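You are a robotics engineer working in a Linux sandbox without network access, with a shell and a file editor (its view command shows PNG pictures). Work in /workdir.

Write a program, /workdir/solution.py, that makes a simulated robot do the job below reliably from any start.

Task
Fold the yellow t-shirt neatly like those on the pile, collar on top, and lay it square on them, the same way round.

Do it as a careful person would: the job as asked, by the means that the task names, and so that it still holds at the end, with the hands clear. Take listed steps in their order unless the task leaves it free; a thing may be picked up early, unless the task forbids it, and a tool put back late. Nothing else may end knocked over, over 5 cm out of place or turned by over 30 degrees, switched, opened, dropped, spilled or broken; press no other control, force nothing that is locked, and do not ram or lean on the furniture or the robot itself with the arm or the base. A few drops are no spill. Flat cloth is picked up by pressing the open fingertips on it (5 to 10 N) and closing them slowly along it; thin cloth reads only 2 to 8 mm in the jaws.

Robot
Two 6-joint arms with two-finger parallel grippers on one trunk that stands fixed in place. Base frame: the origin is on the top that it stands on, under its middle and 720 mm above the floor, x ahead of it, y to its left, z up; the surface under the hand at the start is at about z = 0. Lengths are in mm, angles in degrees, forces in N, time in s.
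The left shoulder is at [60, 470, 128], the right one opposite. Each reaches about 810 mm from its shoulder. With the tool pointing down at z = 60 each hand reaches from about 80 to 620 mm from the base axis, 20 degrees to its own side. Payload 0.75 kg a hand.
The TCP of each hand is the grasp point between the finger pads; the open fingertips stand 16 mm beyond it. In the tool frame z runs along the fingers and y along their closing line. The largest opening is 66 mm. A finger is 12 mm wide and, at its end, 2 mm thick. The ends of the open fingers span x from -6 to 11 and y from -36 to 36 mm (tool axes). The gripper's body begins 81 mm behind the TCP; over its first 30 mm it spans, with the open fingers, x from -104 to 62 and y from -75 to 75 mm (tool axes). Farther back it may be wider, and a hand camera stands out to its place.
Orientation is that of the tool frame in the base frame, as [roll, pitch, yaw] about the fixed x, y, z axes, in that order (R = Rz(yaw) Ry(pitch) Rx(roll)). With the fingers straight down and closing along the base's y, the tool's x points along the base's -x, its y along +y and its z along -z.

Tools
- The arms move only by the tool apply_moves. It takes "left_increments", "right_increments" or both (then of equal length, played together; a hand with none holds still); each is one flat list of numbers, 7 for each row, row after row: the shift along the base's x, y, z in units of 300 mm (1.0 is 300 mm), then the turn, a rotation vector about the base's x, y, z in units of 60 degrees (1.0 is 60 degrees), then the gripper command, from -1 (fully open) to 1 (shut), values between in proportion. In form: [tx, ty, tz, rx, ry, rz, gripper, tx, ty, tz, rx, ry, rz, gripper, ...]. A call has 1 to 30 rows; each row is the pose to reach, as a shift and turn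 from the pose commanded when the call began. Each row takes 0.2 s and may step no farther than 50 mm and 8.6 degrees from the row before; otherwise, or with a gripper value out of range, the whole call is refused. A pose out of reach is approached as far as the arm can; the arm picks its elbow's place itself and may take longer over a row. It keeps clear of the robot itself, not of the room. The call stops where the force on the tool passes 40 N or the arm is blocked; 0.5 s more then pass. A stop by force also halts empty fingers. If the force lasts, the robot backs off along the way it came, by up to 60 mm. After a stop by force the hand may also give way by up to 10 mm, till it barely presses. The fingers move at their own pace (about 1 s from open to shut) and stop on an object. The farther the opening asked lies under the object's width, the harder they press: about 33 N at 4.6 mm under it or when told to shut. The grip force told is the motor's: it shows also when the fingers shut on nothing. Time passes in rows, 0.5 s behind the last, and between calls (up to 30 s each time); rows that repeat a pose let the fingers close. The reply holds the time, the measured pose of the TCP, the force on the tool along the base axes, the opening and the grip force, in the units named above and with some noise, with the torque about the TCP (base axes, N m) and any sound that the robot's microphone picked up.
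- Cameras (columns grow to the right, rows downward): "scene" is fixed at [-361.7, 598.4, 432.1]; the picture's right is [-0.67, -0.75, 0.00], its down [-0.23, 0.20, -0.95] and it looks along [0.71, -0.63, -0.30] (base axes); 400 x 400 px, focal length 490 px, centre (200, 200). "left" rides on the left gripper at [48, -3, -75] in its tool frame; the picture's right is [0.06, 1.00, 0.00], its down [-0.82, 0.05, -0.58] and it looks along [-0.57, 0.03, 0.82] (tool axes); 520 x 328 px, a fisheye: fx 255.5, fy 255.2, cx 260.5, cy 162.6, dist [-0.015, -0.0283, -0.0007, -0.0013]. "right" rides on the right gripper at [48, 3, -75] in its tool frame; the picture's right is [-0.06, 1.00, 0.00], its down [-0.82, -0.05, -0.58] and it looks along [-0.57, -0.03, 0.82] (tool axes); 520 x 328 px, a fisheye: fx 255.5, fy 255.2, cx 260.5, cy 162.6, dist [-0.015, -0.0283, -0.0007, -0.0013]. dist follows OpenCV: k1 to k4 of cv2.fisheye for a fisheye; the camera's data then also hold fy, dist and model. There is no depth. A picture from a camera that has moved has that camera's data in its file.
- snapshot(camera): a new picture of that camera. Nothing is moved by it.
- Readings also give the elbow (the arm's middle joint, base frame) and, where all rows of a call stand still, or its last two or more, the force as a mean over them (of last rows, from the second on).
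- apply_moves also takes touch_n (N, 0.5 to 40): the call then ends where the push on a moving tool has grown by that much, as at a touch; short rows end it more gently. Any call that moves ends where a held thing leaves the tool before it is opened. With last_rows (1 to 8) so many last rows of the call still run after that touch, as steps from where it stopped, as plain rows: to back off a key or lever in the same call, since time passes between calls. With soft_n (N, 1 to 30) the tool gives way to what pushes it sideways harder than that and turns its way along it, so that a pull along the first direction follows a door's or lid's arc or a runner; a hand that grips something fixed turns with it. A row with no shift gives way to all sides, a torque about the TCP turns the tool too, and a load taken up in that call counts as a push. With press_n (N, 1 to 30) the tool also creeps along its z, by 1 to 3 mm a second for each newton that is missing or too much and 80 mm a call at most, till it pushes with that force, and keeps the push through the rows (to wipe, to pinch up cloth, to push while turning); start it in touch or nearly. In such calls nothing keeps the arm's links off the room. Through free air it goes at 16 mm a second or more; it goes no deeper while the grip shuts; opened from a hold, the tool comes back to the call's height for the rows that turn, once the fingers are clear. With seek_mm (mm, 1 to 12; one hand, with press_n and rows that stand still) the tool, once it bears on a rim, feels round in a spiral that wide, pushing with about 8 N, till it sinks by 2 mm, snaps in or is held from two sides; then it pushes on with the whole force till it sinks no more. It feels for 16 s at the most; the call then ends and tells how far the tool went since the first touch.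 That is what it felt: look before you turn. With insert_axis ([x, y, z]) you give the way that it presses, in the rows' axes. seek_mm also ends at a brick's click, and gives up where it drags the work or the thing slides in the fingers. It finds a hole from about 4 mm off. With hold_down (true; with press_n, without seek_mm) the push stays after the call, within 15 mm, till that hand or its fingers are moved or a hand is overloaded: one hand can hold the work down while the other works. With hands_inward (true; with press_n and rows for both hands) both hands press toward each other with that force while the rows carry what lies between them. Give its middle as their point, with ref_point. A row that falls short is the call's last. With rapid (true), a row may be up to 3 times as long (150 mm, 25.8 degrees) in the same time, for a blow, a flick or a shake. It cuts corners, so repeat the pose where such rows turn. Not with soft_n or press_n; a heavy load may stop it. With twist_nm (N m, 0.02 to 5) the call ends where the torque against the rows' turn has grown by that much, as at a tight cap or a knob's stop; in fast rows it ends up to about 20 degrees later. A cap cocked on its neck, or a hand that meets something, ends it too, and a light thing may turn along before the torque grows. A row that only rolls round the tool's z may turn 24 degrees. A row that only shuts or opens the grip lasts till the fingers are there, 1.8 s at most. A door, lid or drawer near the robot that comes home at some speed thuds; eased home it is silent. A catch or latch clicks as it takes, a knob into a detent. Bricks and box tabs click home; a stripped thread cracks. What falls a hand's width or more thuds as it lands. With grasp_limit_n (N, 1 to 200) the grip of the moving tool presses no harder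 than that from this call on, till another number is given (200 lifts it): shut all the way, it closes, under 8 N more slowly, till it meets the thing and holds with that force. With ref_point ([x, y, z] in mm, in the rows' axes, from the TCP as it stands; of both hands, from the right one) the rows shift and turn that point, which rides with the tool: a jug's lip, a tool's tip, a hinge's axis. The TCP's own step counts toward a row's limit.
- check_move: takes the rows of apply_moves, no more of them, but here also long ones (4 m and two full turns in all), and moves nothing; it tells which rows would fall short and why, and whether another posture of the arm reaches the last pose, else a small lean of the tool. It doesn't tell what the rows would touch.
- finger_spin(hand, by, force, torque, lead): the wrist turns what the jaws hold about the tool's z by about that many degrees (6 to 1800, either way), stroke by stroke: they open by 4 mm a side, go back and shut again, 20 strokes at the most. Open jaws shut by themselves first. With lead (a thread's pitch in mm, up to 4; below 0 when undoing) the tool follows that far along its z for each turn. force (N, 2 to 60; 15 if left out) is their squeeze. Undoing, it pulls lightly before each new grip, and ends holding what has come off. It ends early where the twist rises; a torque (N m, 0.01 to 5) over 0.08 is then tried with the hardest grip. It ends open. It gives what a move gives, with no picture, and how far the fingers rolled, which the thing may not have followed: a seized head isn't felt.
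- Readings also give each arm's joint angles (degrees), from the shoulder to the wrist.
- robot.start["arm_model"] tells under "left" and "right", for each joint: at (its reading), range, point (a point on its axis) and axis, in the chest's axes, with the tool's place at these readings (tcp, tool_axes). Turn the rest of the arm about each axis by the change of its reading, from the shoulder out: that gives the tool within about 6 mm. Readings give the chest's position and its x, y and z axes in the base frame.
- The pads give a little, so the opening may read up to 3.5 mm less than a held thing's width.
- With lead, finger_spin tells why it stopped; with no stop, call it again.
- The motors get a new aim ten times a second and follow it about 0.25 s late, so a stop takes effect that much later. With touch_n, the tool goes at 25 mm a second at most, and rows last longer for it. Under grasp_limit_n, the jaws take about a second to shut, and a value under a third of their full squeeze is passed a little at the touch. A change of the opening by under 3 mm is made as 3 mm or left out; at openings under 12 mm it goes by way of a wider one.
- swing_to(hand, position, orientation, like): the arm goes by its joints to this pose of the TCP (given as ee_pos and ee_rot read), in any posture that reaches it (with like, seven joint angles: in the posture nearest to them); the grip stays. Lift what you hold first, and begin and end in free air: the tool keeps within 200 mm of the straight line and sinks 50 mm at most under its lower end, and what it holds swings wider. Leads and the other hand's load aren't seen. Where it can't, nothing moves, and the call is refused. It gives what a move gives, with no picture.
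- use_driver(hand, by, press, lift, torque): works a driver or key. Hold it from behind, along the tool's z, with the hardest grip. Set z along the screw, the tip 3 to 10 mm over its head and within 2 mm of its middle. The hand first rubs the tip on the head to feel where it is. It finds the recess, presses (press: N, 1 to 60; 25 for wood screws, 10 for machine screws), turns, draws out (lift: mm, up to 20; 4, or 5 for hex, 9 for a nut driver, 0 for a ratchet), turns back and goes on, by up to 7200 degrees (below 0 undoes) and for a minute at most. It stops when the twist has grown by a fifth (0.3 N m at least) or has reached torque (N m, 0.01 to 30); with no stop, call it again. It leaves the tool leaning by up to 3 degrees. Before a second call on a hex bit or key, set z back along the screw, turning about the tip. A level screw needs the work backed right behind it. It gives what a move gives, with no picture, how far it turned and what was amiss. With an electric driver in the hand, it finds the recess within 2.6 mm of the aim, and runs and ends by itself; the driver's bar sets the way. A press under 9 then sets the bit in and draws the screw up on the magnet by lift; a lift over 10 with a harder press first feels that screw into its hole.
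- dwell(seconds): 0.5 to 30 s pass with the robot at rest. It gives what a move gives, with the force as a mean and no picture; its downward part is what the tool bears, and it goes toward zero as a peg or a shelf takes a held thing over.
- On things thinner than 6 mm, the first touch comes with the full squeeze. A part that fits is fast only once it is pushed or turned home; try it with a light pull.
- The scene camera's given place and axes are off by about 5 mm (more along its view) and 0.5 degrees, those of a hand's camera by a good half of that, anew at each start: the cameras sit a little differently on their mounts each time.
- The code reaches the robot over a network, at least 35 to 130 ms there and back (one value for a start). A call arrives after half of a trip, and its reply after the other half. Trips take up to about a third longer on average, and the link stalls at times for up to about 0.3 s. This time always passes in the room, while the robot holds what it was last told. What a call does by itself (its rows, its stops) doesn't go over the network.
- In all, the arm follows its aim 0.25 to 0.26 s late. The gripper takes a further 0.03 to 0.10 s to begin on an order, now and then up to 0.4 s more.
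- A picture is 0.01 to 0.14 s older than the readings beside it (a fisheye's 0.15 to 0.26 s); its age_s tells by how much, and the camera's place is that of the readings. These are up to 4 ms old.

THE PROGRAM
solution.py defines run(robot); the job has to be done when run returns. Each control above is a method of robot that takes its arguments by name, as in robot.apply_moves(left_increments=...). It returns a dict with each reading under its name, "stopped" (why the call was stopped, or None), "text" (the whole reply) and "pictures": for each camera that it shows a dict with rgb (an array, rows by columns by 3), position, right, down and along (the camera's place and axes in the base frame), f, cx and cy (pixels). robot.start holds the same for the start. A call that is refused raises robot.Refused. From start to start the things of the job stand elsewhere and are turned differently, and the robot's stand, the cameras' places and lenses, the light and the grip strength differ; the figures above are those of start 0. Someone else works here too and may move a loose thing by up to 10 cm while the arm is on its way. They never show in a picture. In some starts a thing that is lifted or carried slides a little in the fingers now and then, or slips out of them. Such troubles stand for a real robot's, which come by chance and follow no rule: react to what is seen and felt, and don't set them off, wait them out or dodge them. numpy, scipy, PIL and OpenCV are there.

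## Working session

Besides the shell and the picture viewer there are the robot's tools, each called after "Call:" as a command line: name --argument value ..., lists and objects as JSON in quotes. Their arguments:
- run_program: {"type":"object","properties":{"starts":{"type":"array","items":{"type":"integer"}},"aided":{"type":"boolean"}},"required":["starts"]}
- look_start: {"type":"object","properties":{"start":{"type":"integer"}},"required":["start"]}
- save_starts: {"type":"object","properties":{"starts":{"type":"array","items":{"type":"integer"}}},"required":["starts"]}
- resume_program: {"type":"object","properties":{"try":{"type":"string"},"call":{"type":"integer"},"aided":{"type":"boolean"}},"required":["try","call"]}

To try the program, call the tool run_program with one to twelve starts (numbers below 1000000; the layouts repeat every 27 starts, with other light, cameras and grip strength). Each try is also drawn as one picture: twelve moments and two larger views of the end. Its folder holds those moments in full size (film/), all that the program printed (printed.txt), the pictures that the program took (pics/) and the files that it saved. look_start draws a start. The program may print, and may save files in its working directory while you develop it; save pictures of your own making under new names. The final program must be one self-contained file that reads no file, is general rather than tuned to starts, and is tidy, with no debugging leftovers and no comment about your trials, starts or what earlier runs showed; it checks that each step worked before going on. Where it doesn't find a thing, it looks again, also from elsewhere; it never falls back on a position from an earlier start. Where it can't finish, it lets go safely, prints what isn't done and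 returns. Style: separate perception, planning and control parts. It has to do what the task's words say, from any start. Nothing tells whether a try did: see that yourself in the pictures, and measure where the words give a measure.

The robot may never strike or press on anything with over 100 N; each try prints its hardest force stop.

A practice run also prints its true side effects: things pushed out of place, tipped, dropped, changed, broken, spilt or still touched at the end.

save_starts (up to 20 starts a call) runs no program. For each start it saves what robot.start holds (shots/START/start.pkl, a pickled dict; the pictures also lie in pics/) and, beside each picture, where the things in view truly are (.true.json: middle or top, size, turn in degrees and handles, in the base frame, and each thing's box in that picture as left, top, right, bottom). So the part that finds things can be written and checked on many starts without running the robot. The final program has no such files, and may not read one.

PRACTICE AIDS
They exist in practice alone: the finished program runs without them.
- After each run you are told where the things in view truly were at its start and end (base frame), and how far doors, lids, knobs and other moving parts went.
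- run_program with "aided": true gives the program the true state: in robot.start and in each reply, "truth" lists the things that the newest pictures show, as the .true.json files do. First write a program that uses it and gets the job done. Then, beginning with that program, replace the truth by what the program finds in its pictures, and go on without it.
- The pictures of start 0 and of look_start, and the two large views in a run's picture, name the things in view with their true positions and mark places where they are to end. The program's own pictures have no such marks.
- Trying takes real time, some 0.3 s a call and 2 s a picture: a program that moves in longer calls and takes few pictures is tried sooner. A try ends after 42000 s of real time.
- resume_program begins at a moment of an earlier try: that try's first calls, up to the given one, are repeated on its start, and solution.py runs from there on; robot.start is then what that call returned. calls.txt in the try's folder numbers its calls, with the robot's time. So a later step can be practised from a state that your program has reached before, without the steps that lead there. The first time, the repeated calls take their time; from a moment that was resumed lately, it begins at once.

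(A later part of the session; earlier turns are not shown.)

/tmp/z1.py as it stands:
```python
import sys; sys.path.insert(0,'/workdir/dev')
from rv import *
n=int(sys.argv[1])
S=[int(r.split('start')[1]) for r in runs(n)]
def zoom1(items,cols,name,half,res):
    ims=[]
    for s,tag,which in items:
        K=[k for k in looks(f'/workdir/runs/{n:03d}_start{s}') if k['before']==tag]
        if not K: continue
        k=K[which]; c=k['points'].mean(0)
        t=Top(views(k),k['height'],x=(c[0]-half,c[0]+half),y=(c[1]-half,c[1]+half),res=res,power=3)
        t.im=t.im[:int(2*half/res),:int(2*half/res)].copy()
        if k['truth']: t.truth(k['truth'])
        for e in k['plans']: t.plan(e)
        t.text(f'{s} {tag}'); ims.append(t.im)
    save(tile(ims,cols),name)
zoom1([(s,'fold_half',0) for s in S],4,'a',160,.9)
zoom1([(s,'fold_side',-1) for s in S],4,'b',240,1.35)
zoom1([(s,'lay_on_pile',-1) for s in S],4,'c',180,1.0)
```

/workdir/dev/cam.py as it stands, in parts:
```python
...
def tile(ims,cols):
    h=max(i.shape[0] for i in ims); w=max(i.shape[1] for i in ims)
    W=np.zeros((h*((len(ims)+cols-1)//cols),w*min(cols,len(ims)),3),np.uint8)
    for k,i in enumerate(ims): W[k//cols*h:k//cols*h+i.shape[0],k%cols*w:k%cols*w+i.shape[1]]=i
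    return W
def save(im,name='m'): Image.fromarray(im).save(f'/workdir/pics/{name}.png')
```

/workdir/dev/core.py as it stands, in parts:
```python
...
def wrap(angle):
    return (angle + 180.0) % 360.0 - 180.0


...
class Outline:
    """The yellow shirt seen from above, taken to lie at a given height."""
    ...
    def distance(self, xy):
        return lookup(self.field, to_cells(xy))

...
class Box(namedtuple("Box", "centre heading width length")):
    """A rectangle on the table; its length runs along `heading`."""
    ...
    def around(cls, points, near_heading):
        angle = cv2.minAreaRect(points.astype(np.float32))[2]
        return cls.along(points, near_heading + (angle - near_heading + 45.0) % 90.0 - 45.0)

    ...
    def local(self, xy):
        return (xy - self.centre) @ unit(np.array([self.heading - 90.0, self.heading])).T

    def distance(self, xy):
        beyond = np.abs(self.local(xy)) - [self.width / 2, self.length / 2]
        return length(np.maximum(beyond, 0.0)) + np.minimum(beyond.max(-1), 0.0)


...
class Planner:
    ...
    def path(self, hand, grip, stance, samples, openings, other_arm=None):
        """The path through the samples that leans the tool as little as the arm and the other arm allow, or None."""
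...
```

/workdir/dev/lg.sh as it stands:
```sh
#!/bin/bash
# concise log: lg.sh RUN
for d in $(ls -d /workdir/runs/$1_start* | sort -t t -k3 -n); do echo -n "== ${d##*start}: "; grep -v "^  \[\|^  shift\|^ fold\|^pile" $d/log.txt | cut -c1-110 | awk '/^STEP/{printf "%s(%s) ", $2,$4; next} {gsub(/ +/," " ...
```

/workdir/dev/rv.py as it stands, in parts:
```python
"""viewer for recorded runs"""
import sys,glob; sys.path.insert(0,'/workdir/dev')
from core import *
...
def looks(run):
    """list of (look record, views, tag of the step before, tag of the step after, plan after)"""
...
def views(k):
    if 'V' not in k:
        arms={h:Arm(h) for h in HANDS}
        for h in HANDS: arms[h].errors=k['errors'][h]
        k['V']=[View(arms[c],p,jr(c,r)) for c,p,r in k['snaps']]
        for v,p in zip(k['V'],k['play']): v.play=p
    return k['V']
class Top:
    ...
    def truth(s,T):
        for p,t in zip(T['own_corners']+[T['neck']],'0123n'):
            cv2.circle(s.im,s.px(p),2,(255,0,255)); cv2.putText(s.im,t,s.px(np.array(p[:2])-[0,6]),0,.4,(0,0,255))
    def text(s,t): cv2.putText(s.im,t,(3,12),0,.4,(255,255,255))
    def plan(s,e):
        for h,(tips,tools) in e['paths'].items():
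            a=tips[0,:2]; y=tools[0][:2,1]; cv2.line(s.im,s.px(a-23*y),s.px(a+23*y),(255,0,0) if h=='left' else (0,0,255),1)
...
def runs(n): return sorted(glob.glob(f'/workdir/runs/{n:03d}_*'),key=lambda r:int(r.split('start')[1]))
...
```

```bash
cd /workdir; cp -r src src_026; ls runs/026_start0 runs/026_start4; dev/lg.sh 026 | sed 's/VARIANT[^|]*|//' | cut -c1-620; python3 /tmp/z1.py 26
```

```text
runs/026_start0:
log.txt
pics
printed.txt
rec.pkl
solution.py

runs/026_start4:
log.txt
pics
printed.txt
rec.pkl
solution.py
== 0: | drag(55) lay_by_ends(89) lay_by_hem(111) fold_side(145) fold_side(175) fold_half(206) | strip [376.9 86.8 117.4 180.5 437.8]| lay_on_pile(241) | packet [377. 96.9 -66.3 180.8 216. ]| 
== 1: | drag(54) lay_by_ends(87) lay_by_hem(121) fold_side(154) fold_side(184) fold_half(214) | strip [399.1 61.3 114.4 179.4 433.6]| | slide 9 0.0 [114. 132. 150. 169. 188. 207. 206. 205. 207. 208. 211.] [ 383. 96. 338. 72. 301. 35. 27| |on the pile: [14.9 45. ] [ -2. 208. 228.5 -0.2]| 
== 2: | drag(54) lay_by_ends(87) lay_by_hem(109) fold_side(143) fold_side(173) fold_half(204) | strip [377. 55.1 121.2 177.2 424.3]| lay_on_pile(239) | packet [375.5 48.8 -51.6 193.3 205.8]| 
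== 4: | drag(54) lay_by_ends(87) lay_by_hem(109) fold_side(144) fold_side(174) fold_half(205) | strip [384.2 85.4 115.6 171. 434.8]| lay_on_pile(238) | packet [377.4 71. -67. 188.7 203.9]| 
== 6: | drag(54) lay_by_ends(87) lay_by_hem(121) fold_side(154) fold_side(184) fold_half(214) | strip [376.2 75.4 117.8 182.3 433.1]| lay_on_pile(249) | packet [387.3 34.6 -61.9 181.7 199.7]| 
== 9: | drag(54) lay_by_ends(87) lay_by_hem(109) fold_side(144) fold_side(174) fold_half(205) | strip [380.7 61.8 116.7 183. 434.3]| lay_on_pile(240) | packet [395.5 55.5 -73.4 185.4 207.2]| 
== 11: | drag(54) lay_by_ends(87) lay_by_hem(109) fold_side(143) fold_side(173) fold_half(203) | strip [389.3 69.7 120.5 172. 412. ]| | slide 1 50.0 [120. 141. 163. 185. 207. 225. 225. 225. 216. 206. 200.] [ 347. 142. 294. 103. 257. 45. 2| |on the pile: [ 1.9 77.6] [ 5. 197.7 234.5 -0.5]| 
== 13: | drag(54) lay_by_ends(87) lay_by_ends(109) fold_side(132) fold_side(162) fold_side(193) fold_half(219) | strip [419.1 54.1 101.3 178.2 440.4]| |SETBACK the hands cannot reach the shirt as it lies| fold_half(241) | strip [419.9 53.1 101.4 178. 437.9]| |SETBACK the hands cannot reach the shirt as it lies| fold_half(251) | strip [419. 53.7 101.5 177.4 438.9]| |SETBACK the hands cannot reach the shirt as it lies| fold_half(261) | strip [419.4 53.1 101.4 177.1 437.9]| |SETBACK the hands cannot reach the shirt as it lies| fold_half(271) | strip [418.9 54.5 101.4 177.9 439.4]| |SETBACK the hands cannot reach the
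== 16: | drag(42) lay_by_ends(63) lay_by_hem(86) fold_side(120) fold_side(150) fold_half(181) | strip [369.9 62. 114.7 174.5 430.8]| lay_on_pile(215) | packet [374.8 52.3 -64.2 195.2 217.1]| | slide -3 65.0 [116. 142. 169. 197. 211. 211. 211. 211. 211. 201. 186.] [ 347. 109. 298. 76. 268. 23. | |SETBACK the fingers caught no cloth| |Setback: a hand fell short of its path| 
== 18: | drag(42) lay_by_ends(75) lay_by_hem(97) fold_side(132) fold_side(162) fold_half(193) | strip [375.4 76. 121.4 187.3 435.3]| lay_on_pile(228) | packet [378.9 61.9 -59.4 190.7 207.9]| |on the pile: [-14.8 1.2] [ 9.4 228.9 212.9 2.9]| lay_on_pile(276) | packet [ 137.6 -198.2 17.1 228.9 212.9]| 
== 24: | drag(54) lay_by_ends(87) lay_by_hem(109) fold_side(144) fold_side(174) fold_half(204) | strip [379.6 92.2 117.7 178.3 434.9]| lay_on_pile(251) | packet [376.5 87.7 -63.3 181.3 204.4]| 
== 26: | drag(42) lay_by_ends(75) lay_by_hem(109) fold_side(142) fold_side(172) fold_half(202) | strip [373.6 66. 119.3 184.4 438.3]| lay_on_pile(237) | packet [367.7 62. -56.6 193.6 210. ]| | slide -1 10.0 [123. 143. 163. 184. 206. 229. 226. 224. 218. 213. 210.] [ 347. 93. 316. 70. 293. 37. | |SETBACK the fingers caught no cloth| lay_on_pile(264) | packet [371.9 58.3 -65.2 200. 208.5]| | slide -1 10.0 [115. 136. 158. 181. 204. 229. 226. 224. 217. 213. 210.] [ 356. 93. 319. 73. 291. 39. | |SETBACK the fingers caught no cloth| lay_on_pile(291) | packet [373.1 52.8 -73.4 201.7 208.6]| | slide 1 15.0 [107. 130. 153.
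```

```bash
cd /workdir; cat > /tmp/z2.py <<'E'
import sys; sys.path.insert(0,'/workdir/dev')
from rv import *
ims=[]; name=sys.argv[2] if len(sys.argv)>2 else 'c'
for r in runs(int(sys.argv[1])):
    K=looks(r); last=None
    for k in K:
        if k['before'] not in('lay_on_pile','fold_half') or not k['truth']: continue
        P=Box(*k['pile']); c=np.array(k['truth']['centre'][:2])
        if P.distance(c)>0 or (last is not None and np.abs(np.subtract(k['truth']['own_corners'],last)).max()<4): continue
        last=k['truth']['own_corners']; V=views(k); c=P.centre
        t=Top(V,k['top']+16,x=(c[0]-180,c[0]+180),y=(c[1]-180,c[1]+180),res=1.,power=3); t.im=t.im[:360,:360].copy(); t.truth(k['truth'])
        b=Box.around(Outline(V,k['top']+14).points,P.heading); t.text(r.split('start')[1]+f' {P.local(b.centre).round()} {wrap(b.heading-P.heading):.0f} {b.width:.0f}x{b.length:.0f} top {k["truth"]["top_z"]:.0f}')
        for e in k['plans']: t.plan(e)
        ims.append(t.im)
save(tile(ims,4),name)
E
python3 /tmp/z2.py 26; for s in 0 2 4 6 9 16 18 24 26; do echo "== $s"; sed -n '/STEP lay_on_pile/,$p' runs/026_start$s/log.txt | grep "^  \[" | head -6 | cut -c1-150; done
```

```text
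== 0
  [245] t=319.0 real 49 l [466.1  84.3  21.5] F[ 1.6 -1.6  9.3] w46.0 r [329.4   8.   13. ] F[-3.2 -3.3 10. ] w45.5 
  [246] t=320.8 real 144 l [456.3  76.7  22.6] F[ 2.9 -3.2 10.9] w4.4 r [339.2  14.2  13.7] F[-0.6 -2.5 10. ] w4.6 
  [250] t=322.1 real 229 l [456.4  76.8  22.6] F[ 2.9 -3.6 11.1] w4.4 r [339.3  14.3  13.7] F[-0.1 -2.4  9.6] w4.6 
== 2
  [244] t=332.6 real 116 l [475.9  41.4  13.2] F[-3.7  2.4  5.7] w55.8 r [366.8 -69.2  22.7] F[0.2 0.1 6.9] w55.9 
  [245] t=334.4 real 264 l [456.9  51.9  14.6] F[ 7.7 -6.6  8.5] w3.7 r [362.7 -46.7  23.7] F[-1.9 -4.3 12.1] w3.8 
  [249] t=335.6 real 120 l [456.8  51.9  14.6] F[ 6.8 -5.8  8.2] w3.7 r [362.9 -46.4  23.7] F[-0.8 -2.2 12.2] w3.8 
  [253] t=339.6 real 374 l [  85.6 -129.9  232.5] F[ 0.  -9.5  1.5] w3.6 r [  68.8 -270.2  243.4] F[ 0.5 -3.7 -3.2] w3.7 
  [257] t=342.5 real 250 l [ 221.7 -166.5   68.8] F[-3.7  8.9 -0.1] w3.6 r [ 213.  -304.8   74.7] F[-0.3  1.3  3.1] w3.7 
  [261] t=344.9 real 74 l [ 250.5 -160.9  114.7] F[ 0.   0.3 -3.1] w46.0 r [ 234.7 -320.2  129.5] F[-0.4 -0.2 -1.6] w45.7 
== 4
  [243] t=310.8 real 38 l [489.7  28.7  25. ] F[-4.3  3.2 10.9] w54.2 r [357.6 -34.1  20.2] F[ 0.3 -0.3  7.9] w53.8 
  [244] t=312.6 real 97 l [472.3  35.2  26.5] F[ 1.  -2.6 10.6] w4.8 r [367.5 -14.1  21.4] F[-2.6 -6.8 11.5] w6.2 
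  [248] t=313.8 real 43 l [472.1  35.3  26.5] F[-0.1 -0.8 10.4] w4.8 r [367.6 -14.   21.4] F[-2.7 -6.  11.4] w6.2 
== 6
  [253] t=314.7 real 52 l [486.7  29.9  25.2] F[-2.   0.6  9.5] w50.3 r [353.6 -30.9  19.7] F[0.3 0.  7.1] w50.4 
  [254] t=316.4 real 100 l [472.8  25.   26.2] F[-0.9 -1.3 12.2] w4.9 r [361.8 -20.7  20.8] F[-3.  -3.9  8.3] w7.3 
  [258] t=317.2 real 46 l [472.6  24.9  26.2] F[-2.8  0.6 11. ] w4.9 r [361.9 -20.6  20.8] F[-1.9 -3.9  8. ] w7.3 
  [262] t=320.9 real 559 l [  47.2 -101.9  216.1] F[ 0.   7.2 -4.3] w4.5 r [  53.5 -215.7  216.3] F[ 0.3  2.3 -2.4] w6.8 
  [266] t=323.2 real 318 l [ 170.7 -105.5   72.6] F[-0.6 -2.3  1.1] w4.5 r [ 171.4 -219.3   75. ] F[-0.6  2.7  4.1] w6.8 
  [270] t=325.3 real 203 l [183.5 -76.  126.4] F[-0.4 -0.9 -1.5] w46.3 r [ 186.7 -248.9  126.6] F[-0.1  0.4 -3.5] w45.8 
== 9
  [245] t=310.9 real 46 l [494.1  25.5  33.7] F[-0.6  1.9  9.9] w50.6 r [335.9 -16.6  20.4] F[ 0.5  0.8 10.6] w49.9 
  [246] t=312.0 real 109 l [480.4  26.2  35. ] F[ 6.8 -5.5 10.3] w3.8 r [346.7  -4.1  21.7] F[-3.6 -6.4 11.3] w4.2 
  [250] t=312.9 real 129 l [480.3  26.3  35. ] F[ 6.6 -5.5  9.5] w3.8 r [346.8  -4.1  21.7] F[-2.  -6.4 12.2] w4.2 
  [254] t=316.6 real 476 l [  75.4 -138.2  226.3] F[-0.8  9.5 -4.2] w3.5 r [  59.1 -260.8  228.2] F[0.4 3.3 1.1] w3.8 
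  [258] t=319.2 real 279 l [ 206.5 -165.8   74.1] F[-2.2  9.9  0.6] w3.5 r [ 186.9 -288.2   71. ] F[-0.6  1.1  2.5] w3.8 
  [262] t=321.1 real 161 l [ 207.8 -166.1  126.1] F[-2.9  9.4 -0.8] w45.4 r [ 187.7 -288.5  126.8] F[-0.2 -0.4 -2.4] w45.8 
== 16
  [220] t=291.5 real 154 l [407.5 160.6  25.7] F[-1.4 -0.4  7.7] w46.0 r [238.7  96.6  23.9] F[-4.  -8.7 14.5] w44.7 
  [221] t=293.3 real 295 l [418.4 148.9  24.5] F[-3.4  3.8 10.8] w7.7 r [228.9  96.3  21.4] F[-2.9 12.9  6.8] w0.0 
  [225] t=294.5 real 146 l [418.5 148.8  24.5] F[-3.7  4.3 10.9] w7.7 r [229.   96.   21.4] F[-3.1 12.4  5.9] w0.0 
  [229] t=297.3 real 279 l [419.  148.4  25.3] F[-0.3 -0.3  0.1] w46.2 r [232.   95.4  23.6] F[-0.3  0.1  0.3] w45.8  right hand out of reach, approac
  [233] t=299.1 real 124 l [423.2 142.6  73.6] F[ 3.8 -2.7 -1.3] w46.2 r [246.6  89.6  77.2] F[1.2 7.  0. ] w45.8 
== 18
  [233] t=286.2 real 56 l [472.9  62.1  22.1] F[-3.8  2.5 10.2] w52.1 r [329.2 -17.4  17.1] F[-0.2 -0.4  6.4] w52.1 
  [234] t=287.9 real 135 l [462.1  57.1  22.8] F[ 3.8 -3.6 12.5] w6.2 r [340.6 -12.7  17.8] F[0.7 0.2 8.4] w6.2 
  [238] t=288.9 real 43 l [462.1  57.2  22.8] F[ 2.8 -5.2 13.9] w6.2 r [340.6 -12.6  17.8] F[ 0.2 -0.3  7.3] w6.2 
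  [242] t=292.9 real 188 l [  38.1 -149.   209.6] F[ 0.4  9.9 -3.3] w5.5 r [  67.3 -295.1  225. ] F[0.3 3.  1.6] w4.1 
  [246] t=295.4 real 138 l [ 163.2 -137.9   75.6] F[-1.8 -2.1  1.5] w5.5 r [ 182.6 -286.3   71.6] F[-1.1  1.2  1.7] w4.1 
  [250] t=298.1 real 299 l [ 175.3 -101.6  126. ] F[-1.3  3.9 -1.8] w45.4 r [ 182.9 -320.7  130.4] F[-0.8 -0.1 -2.5] w45.6 
== 24
  [255] t=311.9 real 51 l [457.7  84.   21. ] F[ 2.6 -1.4 14.1] w52.1 r [322.6  20.1  26.8] F[-0.1  1.5  9.4] w51.7 
  [256] t=313.6 real 100 l [442.6  72.6  22.9] F[-2.8  2.4 12.1] w4.2 r [330.4  29.4  28. ] F[-3.2 -8.2  8.9] w7.2 
  [260] t=314.5 real 44 l [442.6  72.5  22.9] F[-1.   1.6 10.9] w4.2 r [330.5  29.4  28. ] F[-3.2 -8.5  8.2] w7.2 
  [264] t=318.3 real 559 l [  66.5 -133.   215.2] F[ 0.  11.4 -4.2] w3.8 r [  42.4 -264.6  217.4] F[ 2.4  0.  -2.8] w4.6 
  [268] t=320.8 real 310 l [ 185.8 -158.6   71.5] F[-1.5  4.3  1.3] w3.8 r [ 155.6 -290.4   71.7] F[-2.5 -3.1 -1. ] w4.6 
  [272] t=323.1 real 203 l [ 192.6 -129.5  123.5] F[ 0.5 -0.2 -2.4] w46.0 r [ 164.2 -316.3  129.9] F[-1.4  0.9 -3.2] w46.4 
== 26
  [242] t=290.7 real 47 l [384.  182.8  20.7] F[-0.7 -0.5  6.1] w45.5 r [220.7  93.2  24.9] F[-3.3 -5.8 11.4] w45.2 
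  [243] t=292.0 real 77 l [394.4 169.8  20.8] F[-4.2  4.4  9.9] w4.6 r [213.4  90.4  22.4] F[-3.   9.6  6.1] w0.0 
  [247] t=292.9 real 45 l [394.5 169.6  20.8] F[-4.6  4.8  9.5] w4.6 r [213.3  89.8  22.3] F[-3.3  9.3  5.5] w0.0 
  [251] t=295.7 real 133 l [399.8 163.9  65.5] F[ 1.4 -1.6 -1.3] w46.1 r [233.2  85.3  79.1] F[ 0.6  2.  -1.7] w45.5 
  [269] t=325.0 real 32 l [402.9 169.7  19.4] F[-1.3 -0.2  7. ] w45.8 r [229.2 106.5  25.1] F[-1.7 -4.2  9.9] w44.7 
  [270] t=326.2 real 64 l [412.9 156.3  20.4] F[-4.1  5.  10.8] w5.2 r [221.4 103.7  22.5] F[-1.7 10.6  6. ] w0.0 
```

View /workdir/pics/c.png

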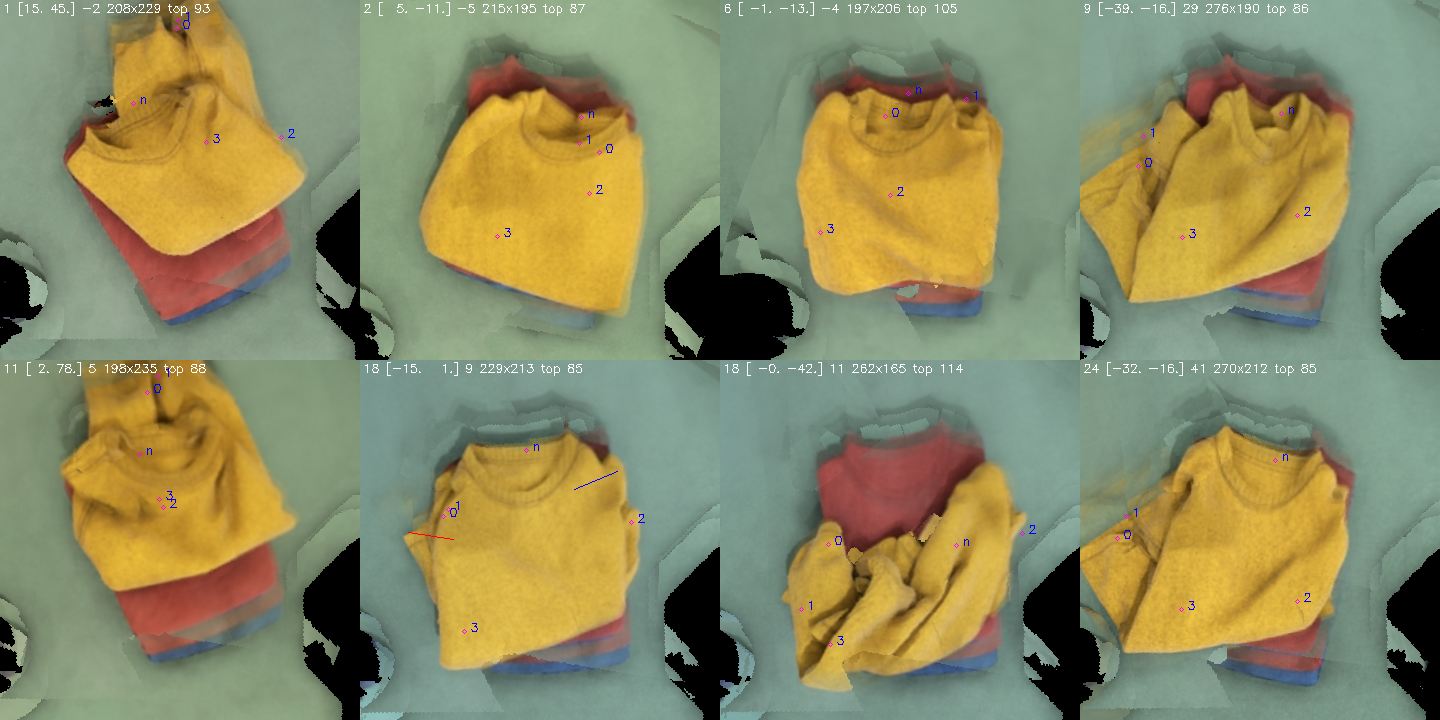

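View /workdir/pics/a.png

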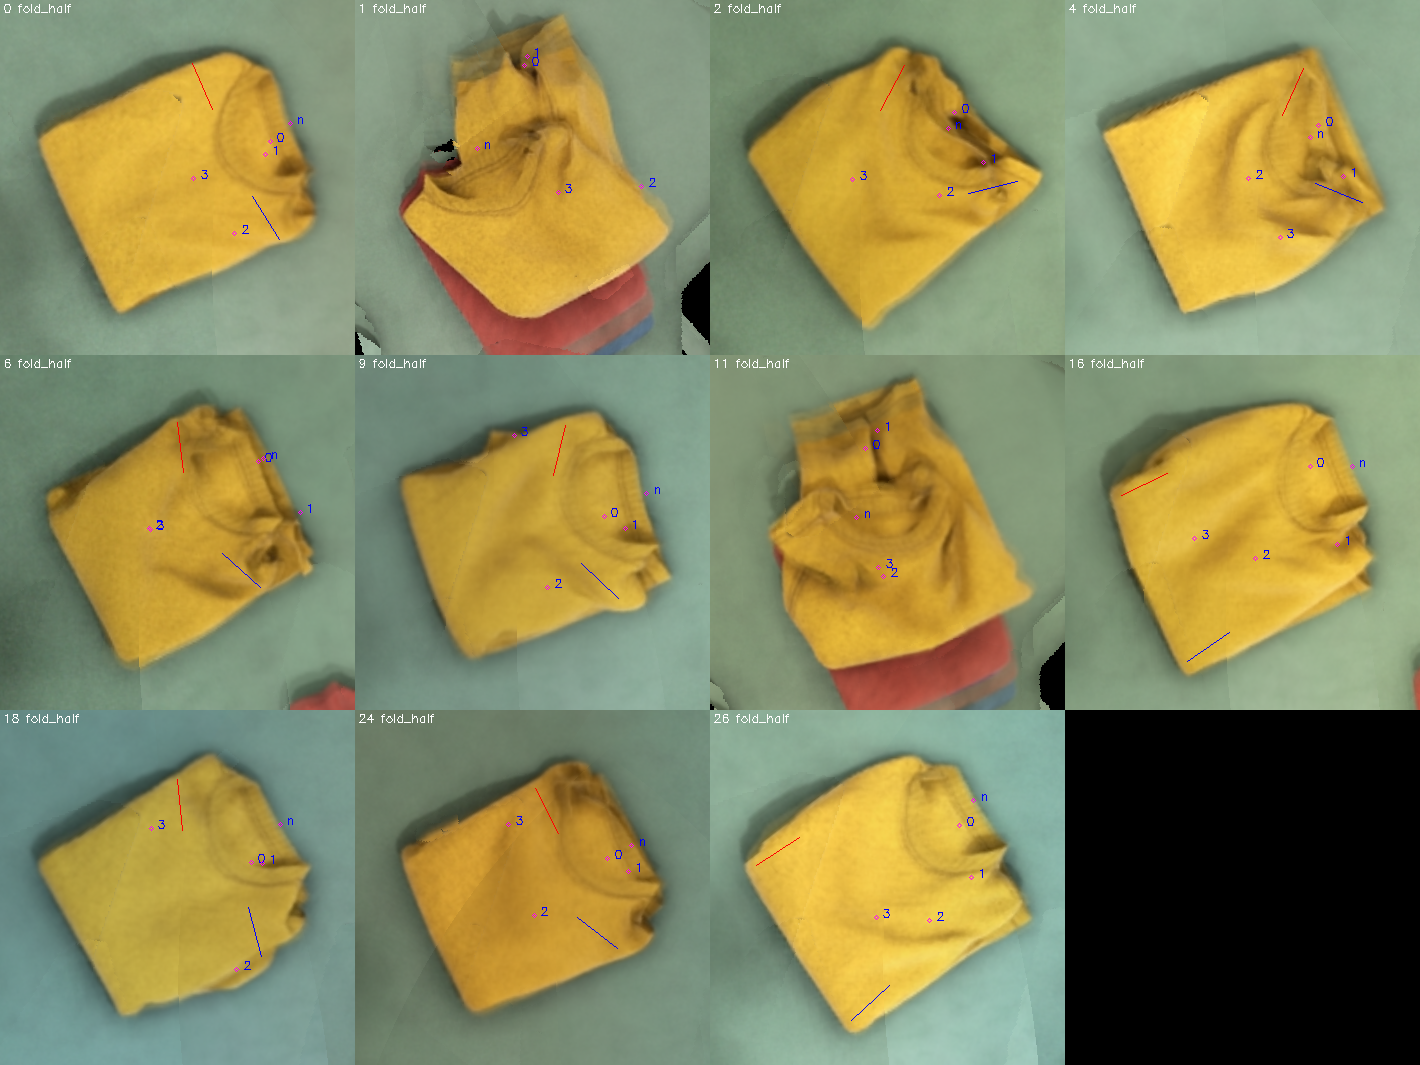

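```bash
cd /workdir; wc -l src/*.py; ls runs | tail -15; cat src/f_job.py
```

```text
  178 src/a_geometry.py
  407 src/b_perception.py
  116 src/c_shape.py
  400 src/d_planning.py
  195 src/e_control.py
  235 src/f_job.py
  123 src/z_a.py
   32 src/z_p.py
 1686 total
025_start3
025_start4
025_start6
026_start0
026_start1
026_start11
026_start13
026_start16
026_start18
026_start2
026_start24
026_start26
026_start4
026_start6
026_start9

# ---------------------------------------------------------------------------
# The job
# ---------------------------------------------------------------------------

STEP_LIMIT = 60
HEM_FITS, SHIRT_FITS = 7.0, 14.0
FRONT_SEAM = 0.045


class Job:
    """Looks at the shirt, checks the last step, and has the hands do the next."""

    HALF = (15.0, 50.0, 45.0, 205.0, 5.0)
    STACK = (60.0, (80.0, 80.0), 52.0, 12.0, 30.0)
    TAPER, NARROW = 2.0, 4.0

    def __init__(self, robot):
        self.room = Room()
        self.hands = Hands(robot, self.room)
        self.stage = self.survey
        self.reference = self.placement = self.shape = self.box = None
        self.held, self.misses = [], []
        self.lays = self.tries = 0

    def enter(self, stage):
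        self.stage, self.tries = stage, 0

    def require(self, condition, trouble):
        """Begin anew with spreading the shirt unless the condition holds."""
        if not condition:
            self.enter(self.spread)
            raise Setback(trouble)

    # Looking

    def survey(self):
        self.hands.bend_elbows()
        views = self.hands.views(LOOK + LOOK_AGAIN + SURVEY)
        calibrate(self.hands.arms, views)
        self.reference = table_texture(views)
        self.room.walls = find_walls(views)
        self.room.pile, self.room.pile_top = find_pile(views)
        self.placement = choose_placement(self.room, self.room.pile.width)
        self.enter(self.spread)

    def views(self, stations):
        views = self.hands.views(stations)
        for view in views:
            register(view, self.reference)
        return views

    def look(self, height):
        views = self.views(LOOK)
        try:
            outline = Outline(views, height)
            if outline.poorly_seen < 0.02:
                return outline
        except Setback:
            pass
        return Outline(views + self.views(LOOK_AGAIN), height)

    # Moving the cloth

    def attempt(self, outline, options):
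        """Carry out the first of the options, pairs of grips and ways, that the hands can reach."""
        for grips, ways in options:
            spots = np.array([grip.point for grip in grips.values()])
            if sum(length(spots[:, None] - miss).min(1).max() < 25.0 for miss in self.misses) >= 2:
                continue
            try:
                plan = self.hands.planner.carry(grips, ways)
            except Unreachable:
                continue
            self.misses.append(spots)
            self.hands.carry(plan, outline)
            self.misses.clear()
            return [way[-1].point for way in ways.values()]
        raise Unreachable("the hands cannot reach the shirt as it lies")

    def drag(self, outline, corners):
        """Hang the shirt from one corner and trail it out on the table."""
        self.lays = 0
        self.held = self.attempt(outline, (
            ({"left": grip}, {"left": dragging(self.room, grip, grip.inward + 180.0 + swerve, more)})
            for grip in map(outline.grip, corners)
            for swerve in (0.0, -45.0, 45.0, -90.0, 90.0) for more in (0.0, 360.0, -360.0)))

    def lay_by_ends(self, outline, corners):
        """Hold the shirt by two corners, and lay it out away from the robot."""
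        grips = dict(zip(HANDS, sorted(map(outline.grip, corners), key=lambda grip: -grip.point[1])))
        gap = min(length(grips["left"].point - grips["right"].point) + 10.0, SLEEVE_GAP)
        pile_side = max(self.room.pile.place([side * self.room.pile.width / 2, self.room.pile.length / 2])[1]
                        for side in (1, -1))
        middle = np.array([min(self.room.wall_distance(np.array([300.0, 0.0])) + 225.0, 590.0),
                           np.clip(pile_side + 185.0, 70.0, 130.0)])
        ends = {hand: middle + [0.0, SIDE[hand] * gap / 2] for hand in HANDS}
        closings = {hand: -15.0 * SIDE[hand] for hand in HANDS}
        self.lays += 1
        self.held = self.attempt(outline, ((grips, laying(self.room, grips, ends, 0.0, SLEEVE_HANG, drag, closings))
                                           for drag in (90.0, 40.0, 0.0)))

    def lay_by_hem(self, outline, shape):
        """Hold the shirt by its hem corners, and lay it in its place the other side up."""
        axis, frame = shape.frame.heading, self.placement.frame
        grips = [outline.edge_grip(shape.corner(HEM, HEM_INWARD, side), axis + side * 45.0, axis)
                 for side in (1, -1)]
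        grips = dict(zip(HANDS, sorted(grips, key=lambda grip: -grip.point[1])))
        gap = length(swept(grips["left"]) - swept(grips["right"])) + 2.0
        ends = {hand: frame.place([SIDE[hand] * gap / 2, HEM[1] + 25.0]) for hand in HANDS}
        self.attempt(outline, ((grips, laying(self.room, grips, ends, frame.heading + 180.0, HEM_HANG - 10.0, drag,
                                              flipped=1.0)) for drag in (70.0, 45.0, 20.0, -10.0)))

    def fold_side(self, outline, fold, sleeve, hem):
        """Roll a side over the fold line: the left hand takes the sleeve, the right one the hem."""
        frame, side = self.shape.frame, round(unit(fold[0])[0])
        along, over = frame.local(outline.points)[:, 1], frame.heading + 90.0 * side
        sleeves = [outline.edge_grip(outline.outermost(over + 180.0, along > 60.0), over, over)]
        hems = [outline.edge_grip(outline.outermost(over + 135.0 * side, along < 0.0),
                                  frame.heading + side * 45.0, over)]
        hems += [outline.edge_grip(outline.outermost(over + 180.0, np.abs(along - HEM[1] - up) < 6.0), over, over)
                 for up in (35.0, 55.0, 75.0)]
        options = [{hand: grip for hand, grip in zip(HANDS, pair) if grip}
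                   for pair in itertools.product(sleeves if sleeve else [None], hems if hem else [None])]
        self.attempt(outline, ((grips, {hand: folding(grip, frame, fold) for hand, grip in grips.items()})
                               for grips in options))

    def fold_half(self, outline, strip):
        """Take the strip by its shoulders and lay them on its hem."""
        slant, opening, comb, height, more = self.HALF
        grips = {hand: outline.end_grip(strip, SIDE[hand], slant, opening, 3.0) for hand in HANDS}
        self.attempt(outline, [(grips, {hand: halving(grip, strip, self.room.pile.length + more, comb, height)
                                        for hand, grip in grips.items()})])
        self.box = strip._replace(heading=strip.heading - 180.0)

    def lay_on_pile(self, outline, packet):
        """Take the folded shirt by the corners of its collar's end, and lay it on the pile."""
        depth, slant, opening, sweep, comb = self.STACK
        pitch = 0.0
        grips = {hand: outline.side_grip(packet, -SIDE[hand], depth, slant[HANDS.index(hand)], opening, sweep) if depth
                 else outline.end_grip(packet, -SIDE[hand], slant, opening, 4.0) for hand in HANDS}
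        self.attempt(outline, ((grips, stacking(self.room, grips, packet, dodge, share * comb, pitch + more))
                               for more, dodge in [(0.0, 0.0), (0.0, 20.0), (20.0, 0.0), (20.0, 20.0), (0.0, 40.0),
                                                   (40.0, 20.0), (20.0, 40.0), (20.0, 60.0)] for share in (1.0, 0.0)))

    # The stages

    def spread(self):
        """Take the next step toward a shirt that lies flat and face down in its place."""
        outline = self.look(3.0)
        held, self.held = self.held, []
        self.shape = self.placement.fitted(outline)
        frame = self.shape.frame
        if self.shape.misfit(outline) < SHIRT_FITS and abs(wrap(frame.heading - self.placement.frame.heading)) < 25.0:
            if neckline_strength(outline.views, "yellow", frame.place([0.0, COLLAR[1]]), frame.heading, 3.0) > FRONT_SEAM:
                return self.drag(outline, [outline.outermost(frame.heading + 75.0)])
            self.enter(self.fold_sides)
            return self.fold_sides(outline)
        misfit, shape = find_hem(outline)
        pair = far_pair(outline, held) if self.lays < 3 else None
        try:
            if misfit < HEM_FITS:
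                return self.lay_by_hem(outline, shape)
            if pair:
                return self.lay_by_ends(outline, pair)
        except Unreachable:
            pass

        def awkwardness(corner):
            return (corner.angle + 0.8 * abs(wrap(outward("left", outline.centre) - corner.inward))
                    + 200.0 * any(length(corner.point - point) < 100.0 for point in held))

        self.drag(outline, sorted(outline.corners(), key=awkwardness))

    def fold_sides(self, outline=None):
        """Fold in the far side and then the near one, until nothing stands out."""
        outline = outline or self.look(6.0)
        self.shape = self.shape.fitted(outline)
        points = self.shape.frame.local(outline.points)
        width = self.room.pile.width - self.NARROW
        offsets = [width / 2, width / 2]
        if self.shape.folds:
            offsets[1] = np.clip(width - self.shape.folds[0][1], width / 2 - 12.0, width / 2 + 12.0)
        for index, fold in enumerate(zip((-self.TAPER, 180.0 + self.TAPER), offsets)):
            beyond = beyond_fold(points, *fold)[0][:, 0]
            sleeve, hem = beyond[points[:, 1] > 0.0].max() > 25.0, beyond[points[:, 1] < -100.0].max() > 25.0
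            if sleeve or hem:
                self.tries += 1
                self.require(self.tries <= 4, "the sides do not stay folded")
                self.fold_side(outline, fold, sleeve, hem)
                if index == len(self.shape.folds):
                    self.shape = self.shape.folded_along(fold)
                return
        self.enter(self.halve)
        self.halve(outline)

    def halve(self, outline=None):
        outline = outline or self.look(8.0)
        strip = outline.long_box(self.shape.frame.heading)
        self.require(strip.length > 380.0, "the folded sides have come undone")
        self.fold_half(outline, strip)
        self.enter(self.stack)

    def stack(self):
        outline = self.look(14.0)
        packet = Box.around(outline.points, self.box.heading)
        self.require(packet.length < 260.0, "the shirt is not folded in half")
        self.room.pile = Box.around(pile_border(outline.views, self.room.pile_top), self.room.pile.heading)
        self.lay_on_pile(outline, packet)
        self.enter(self.inspect)

    def inspect(self):
        self.look(self.room.pile_top + 14.0)
        self.stage = None

    def recover(self):
        for _ in range(3):
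            try:
                return self.hands.let_go()
            except (Setback, self.hands.robot.Refused) as trouble:
                print("Setback:", trouble)


def run(robot):
    job = Job(robot)
    for _ in range(STEP_LIMIT):
        try:
            job.stage()
        except (Setback, robot.Refused) as trouble:
            print("Setback:", trouble)
            job.recover()
        if job.stage is None:
            print("The yellow t-shirt lies folded on the pile.")
            return
    print("Not done: the yellow t-shirt does not lie neatly folded on the pile.")
```

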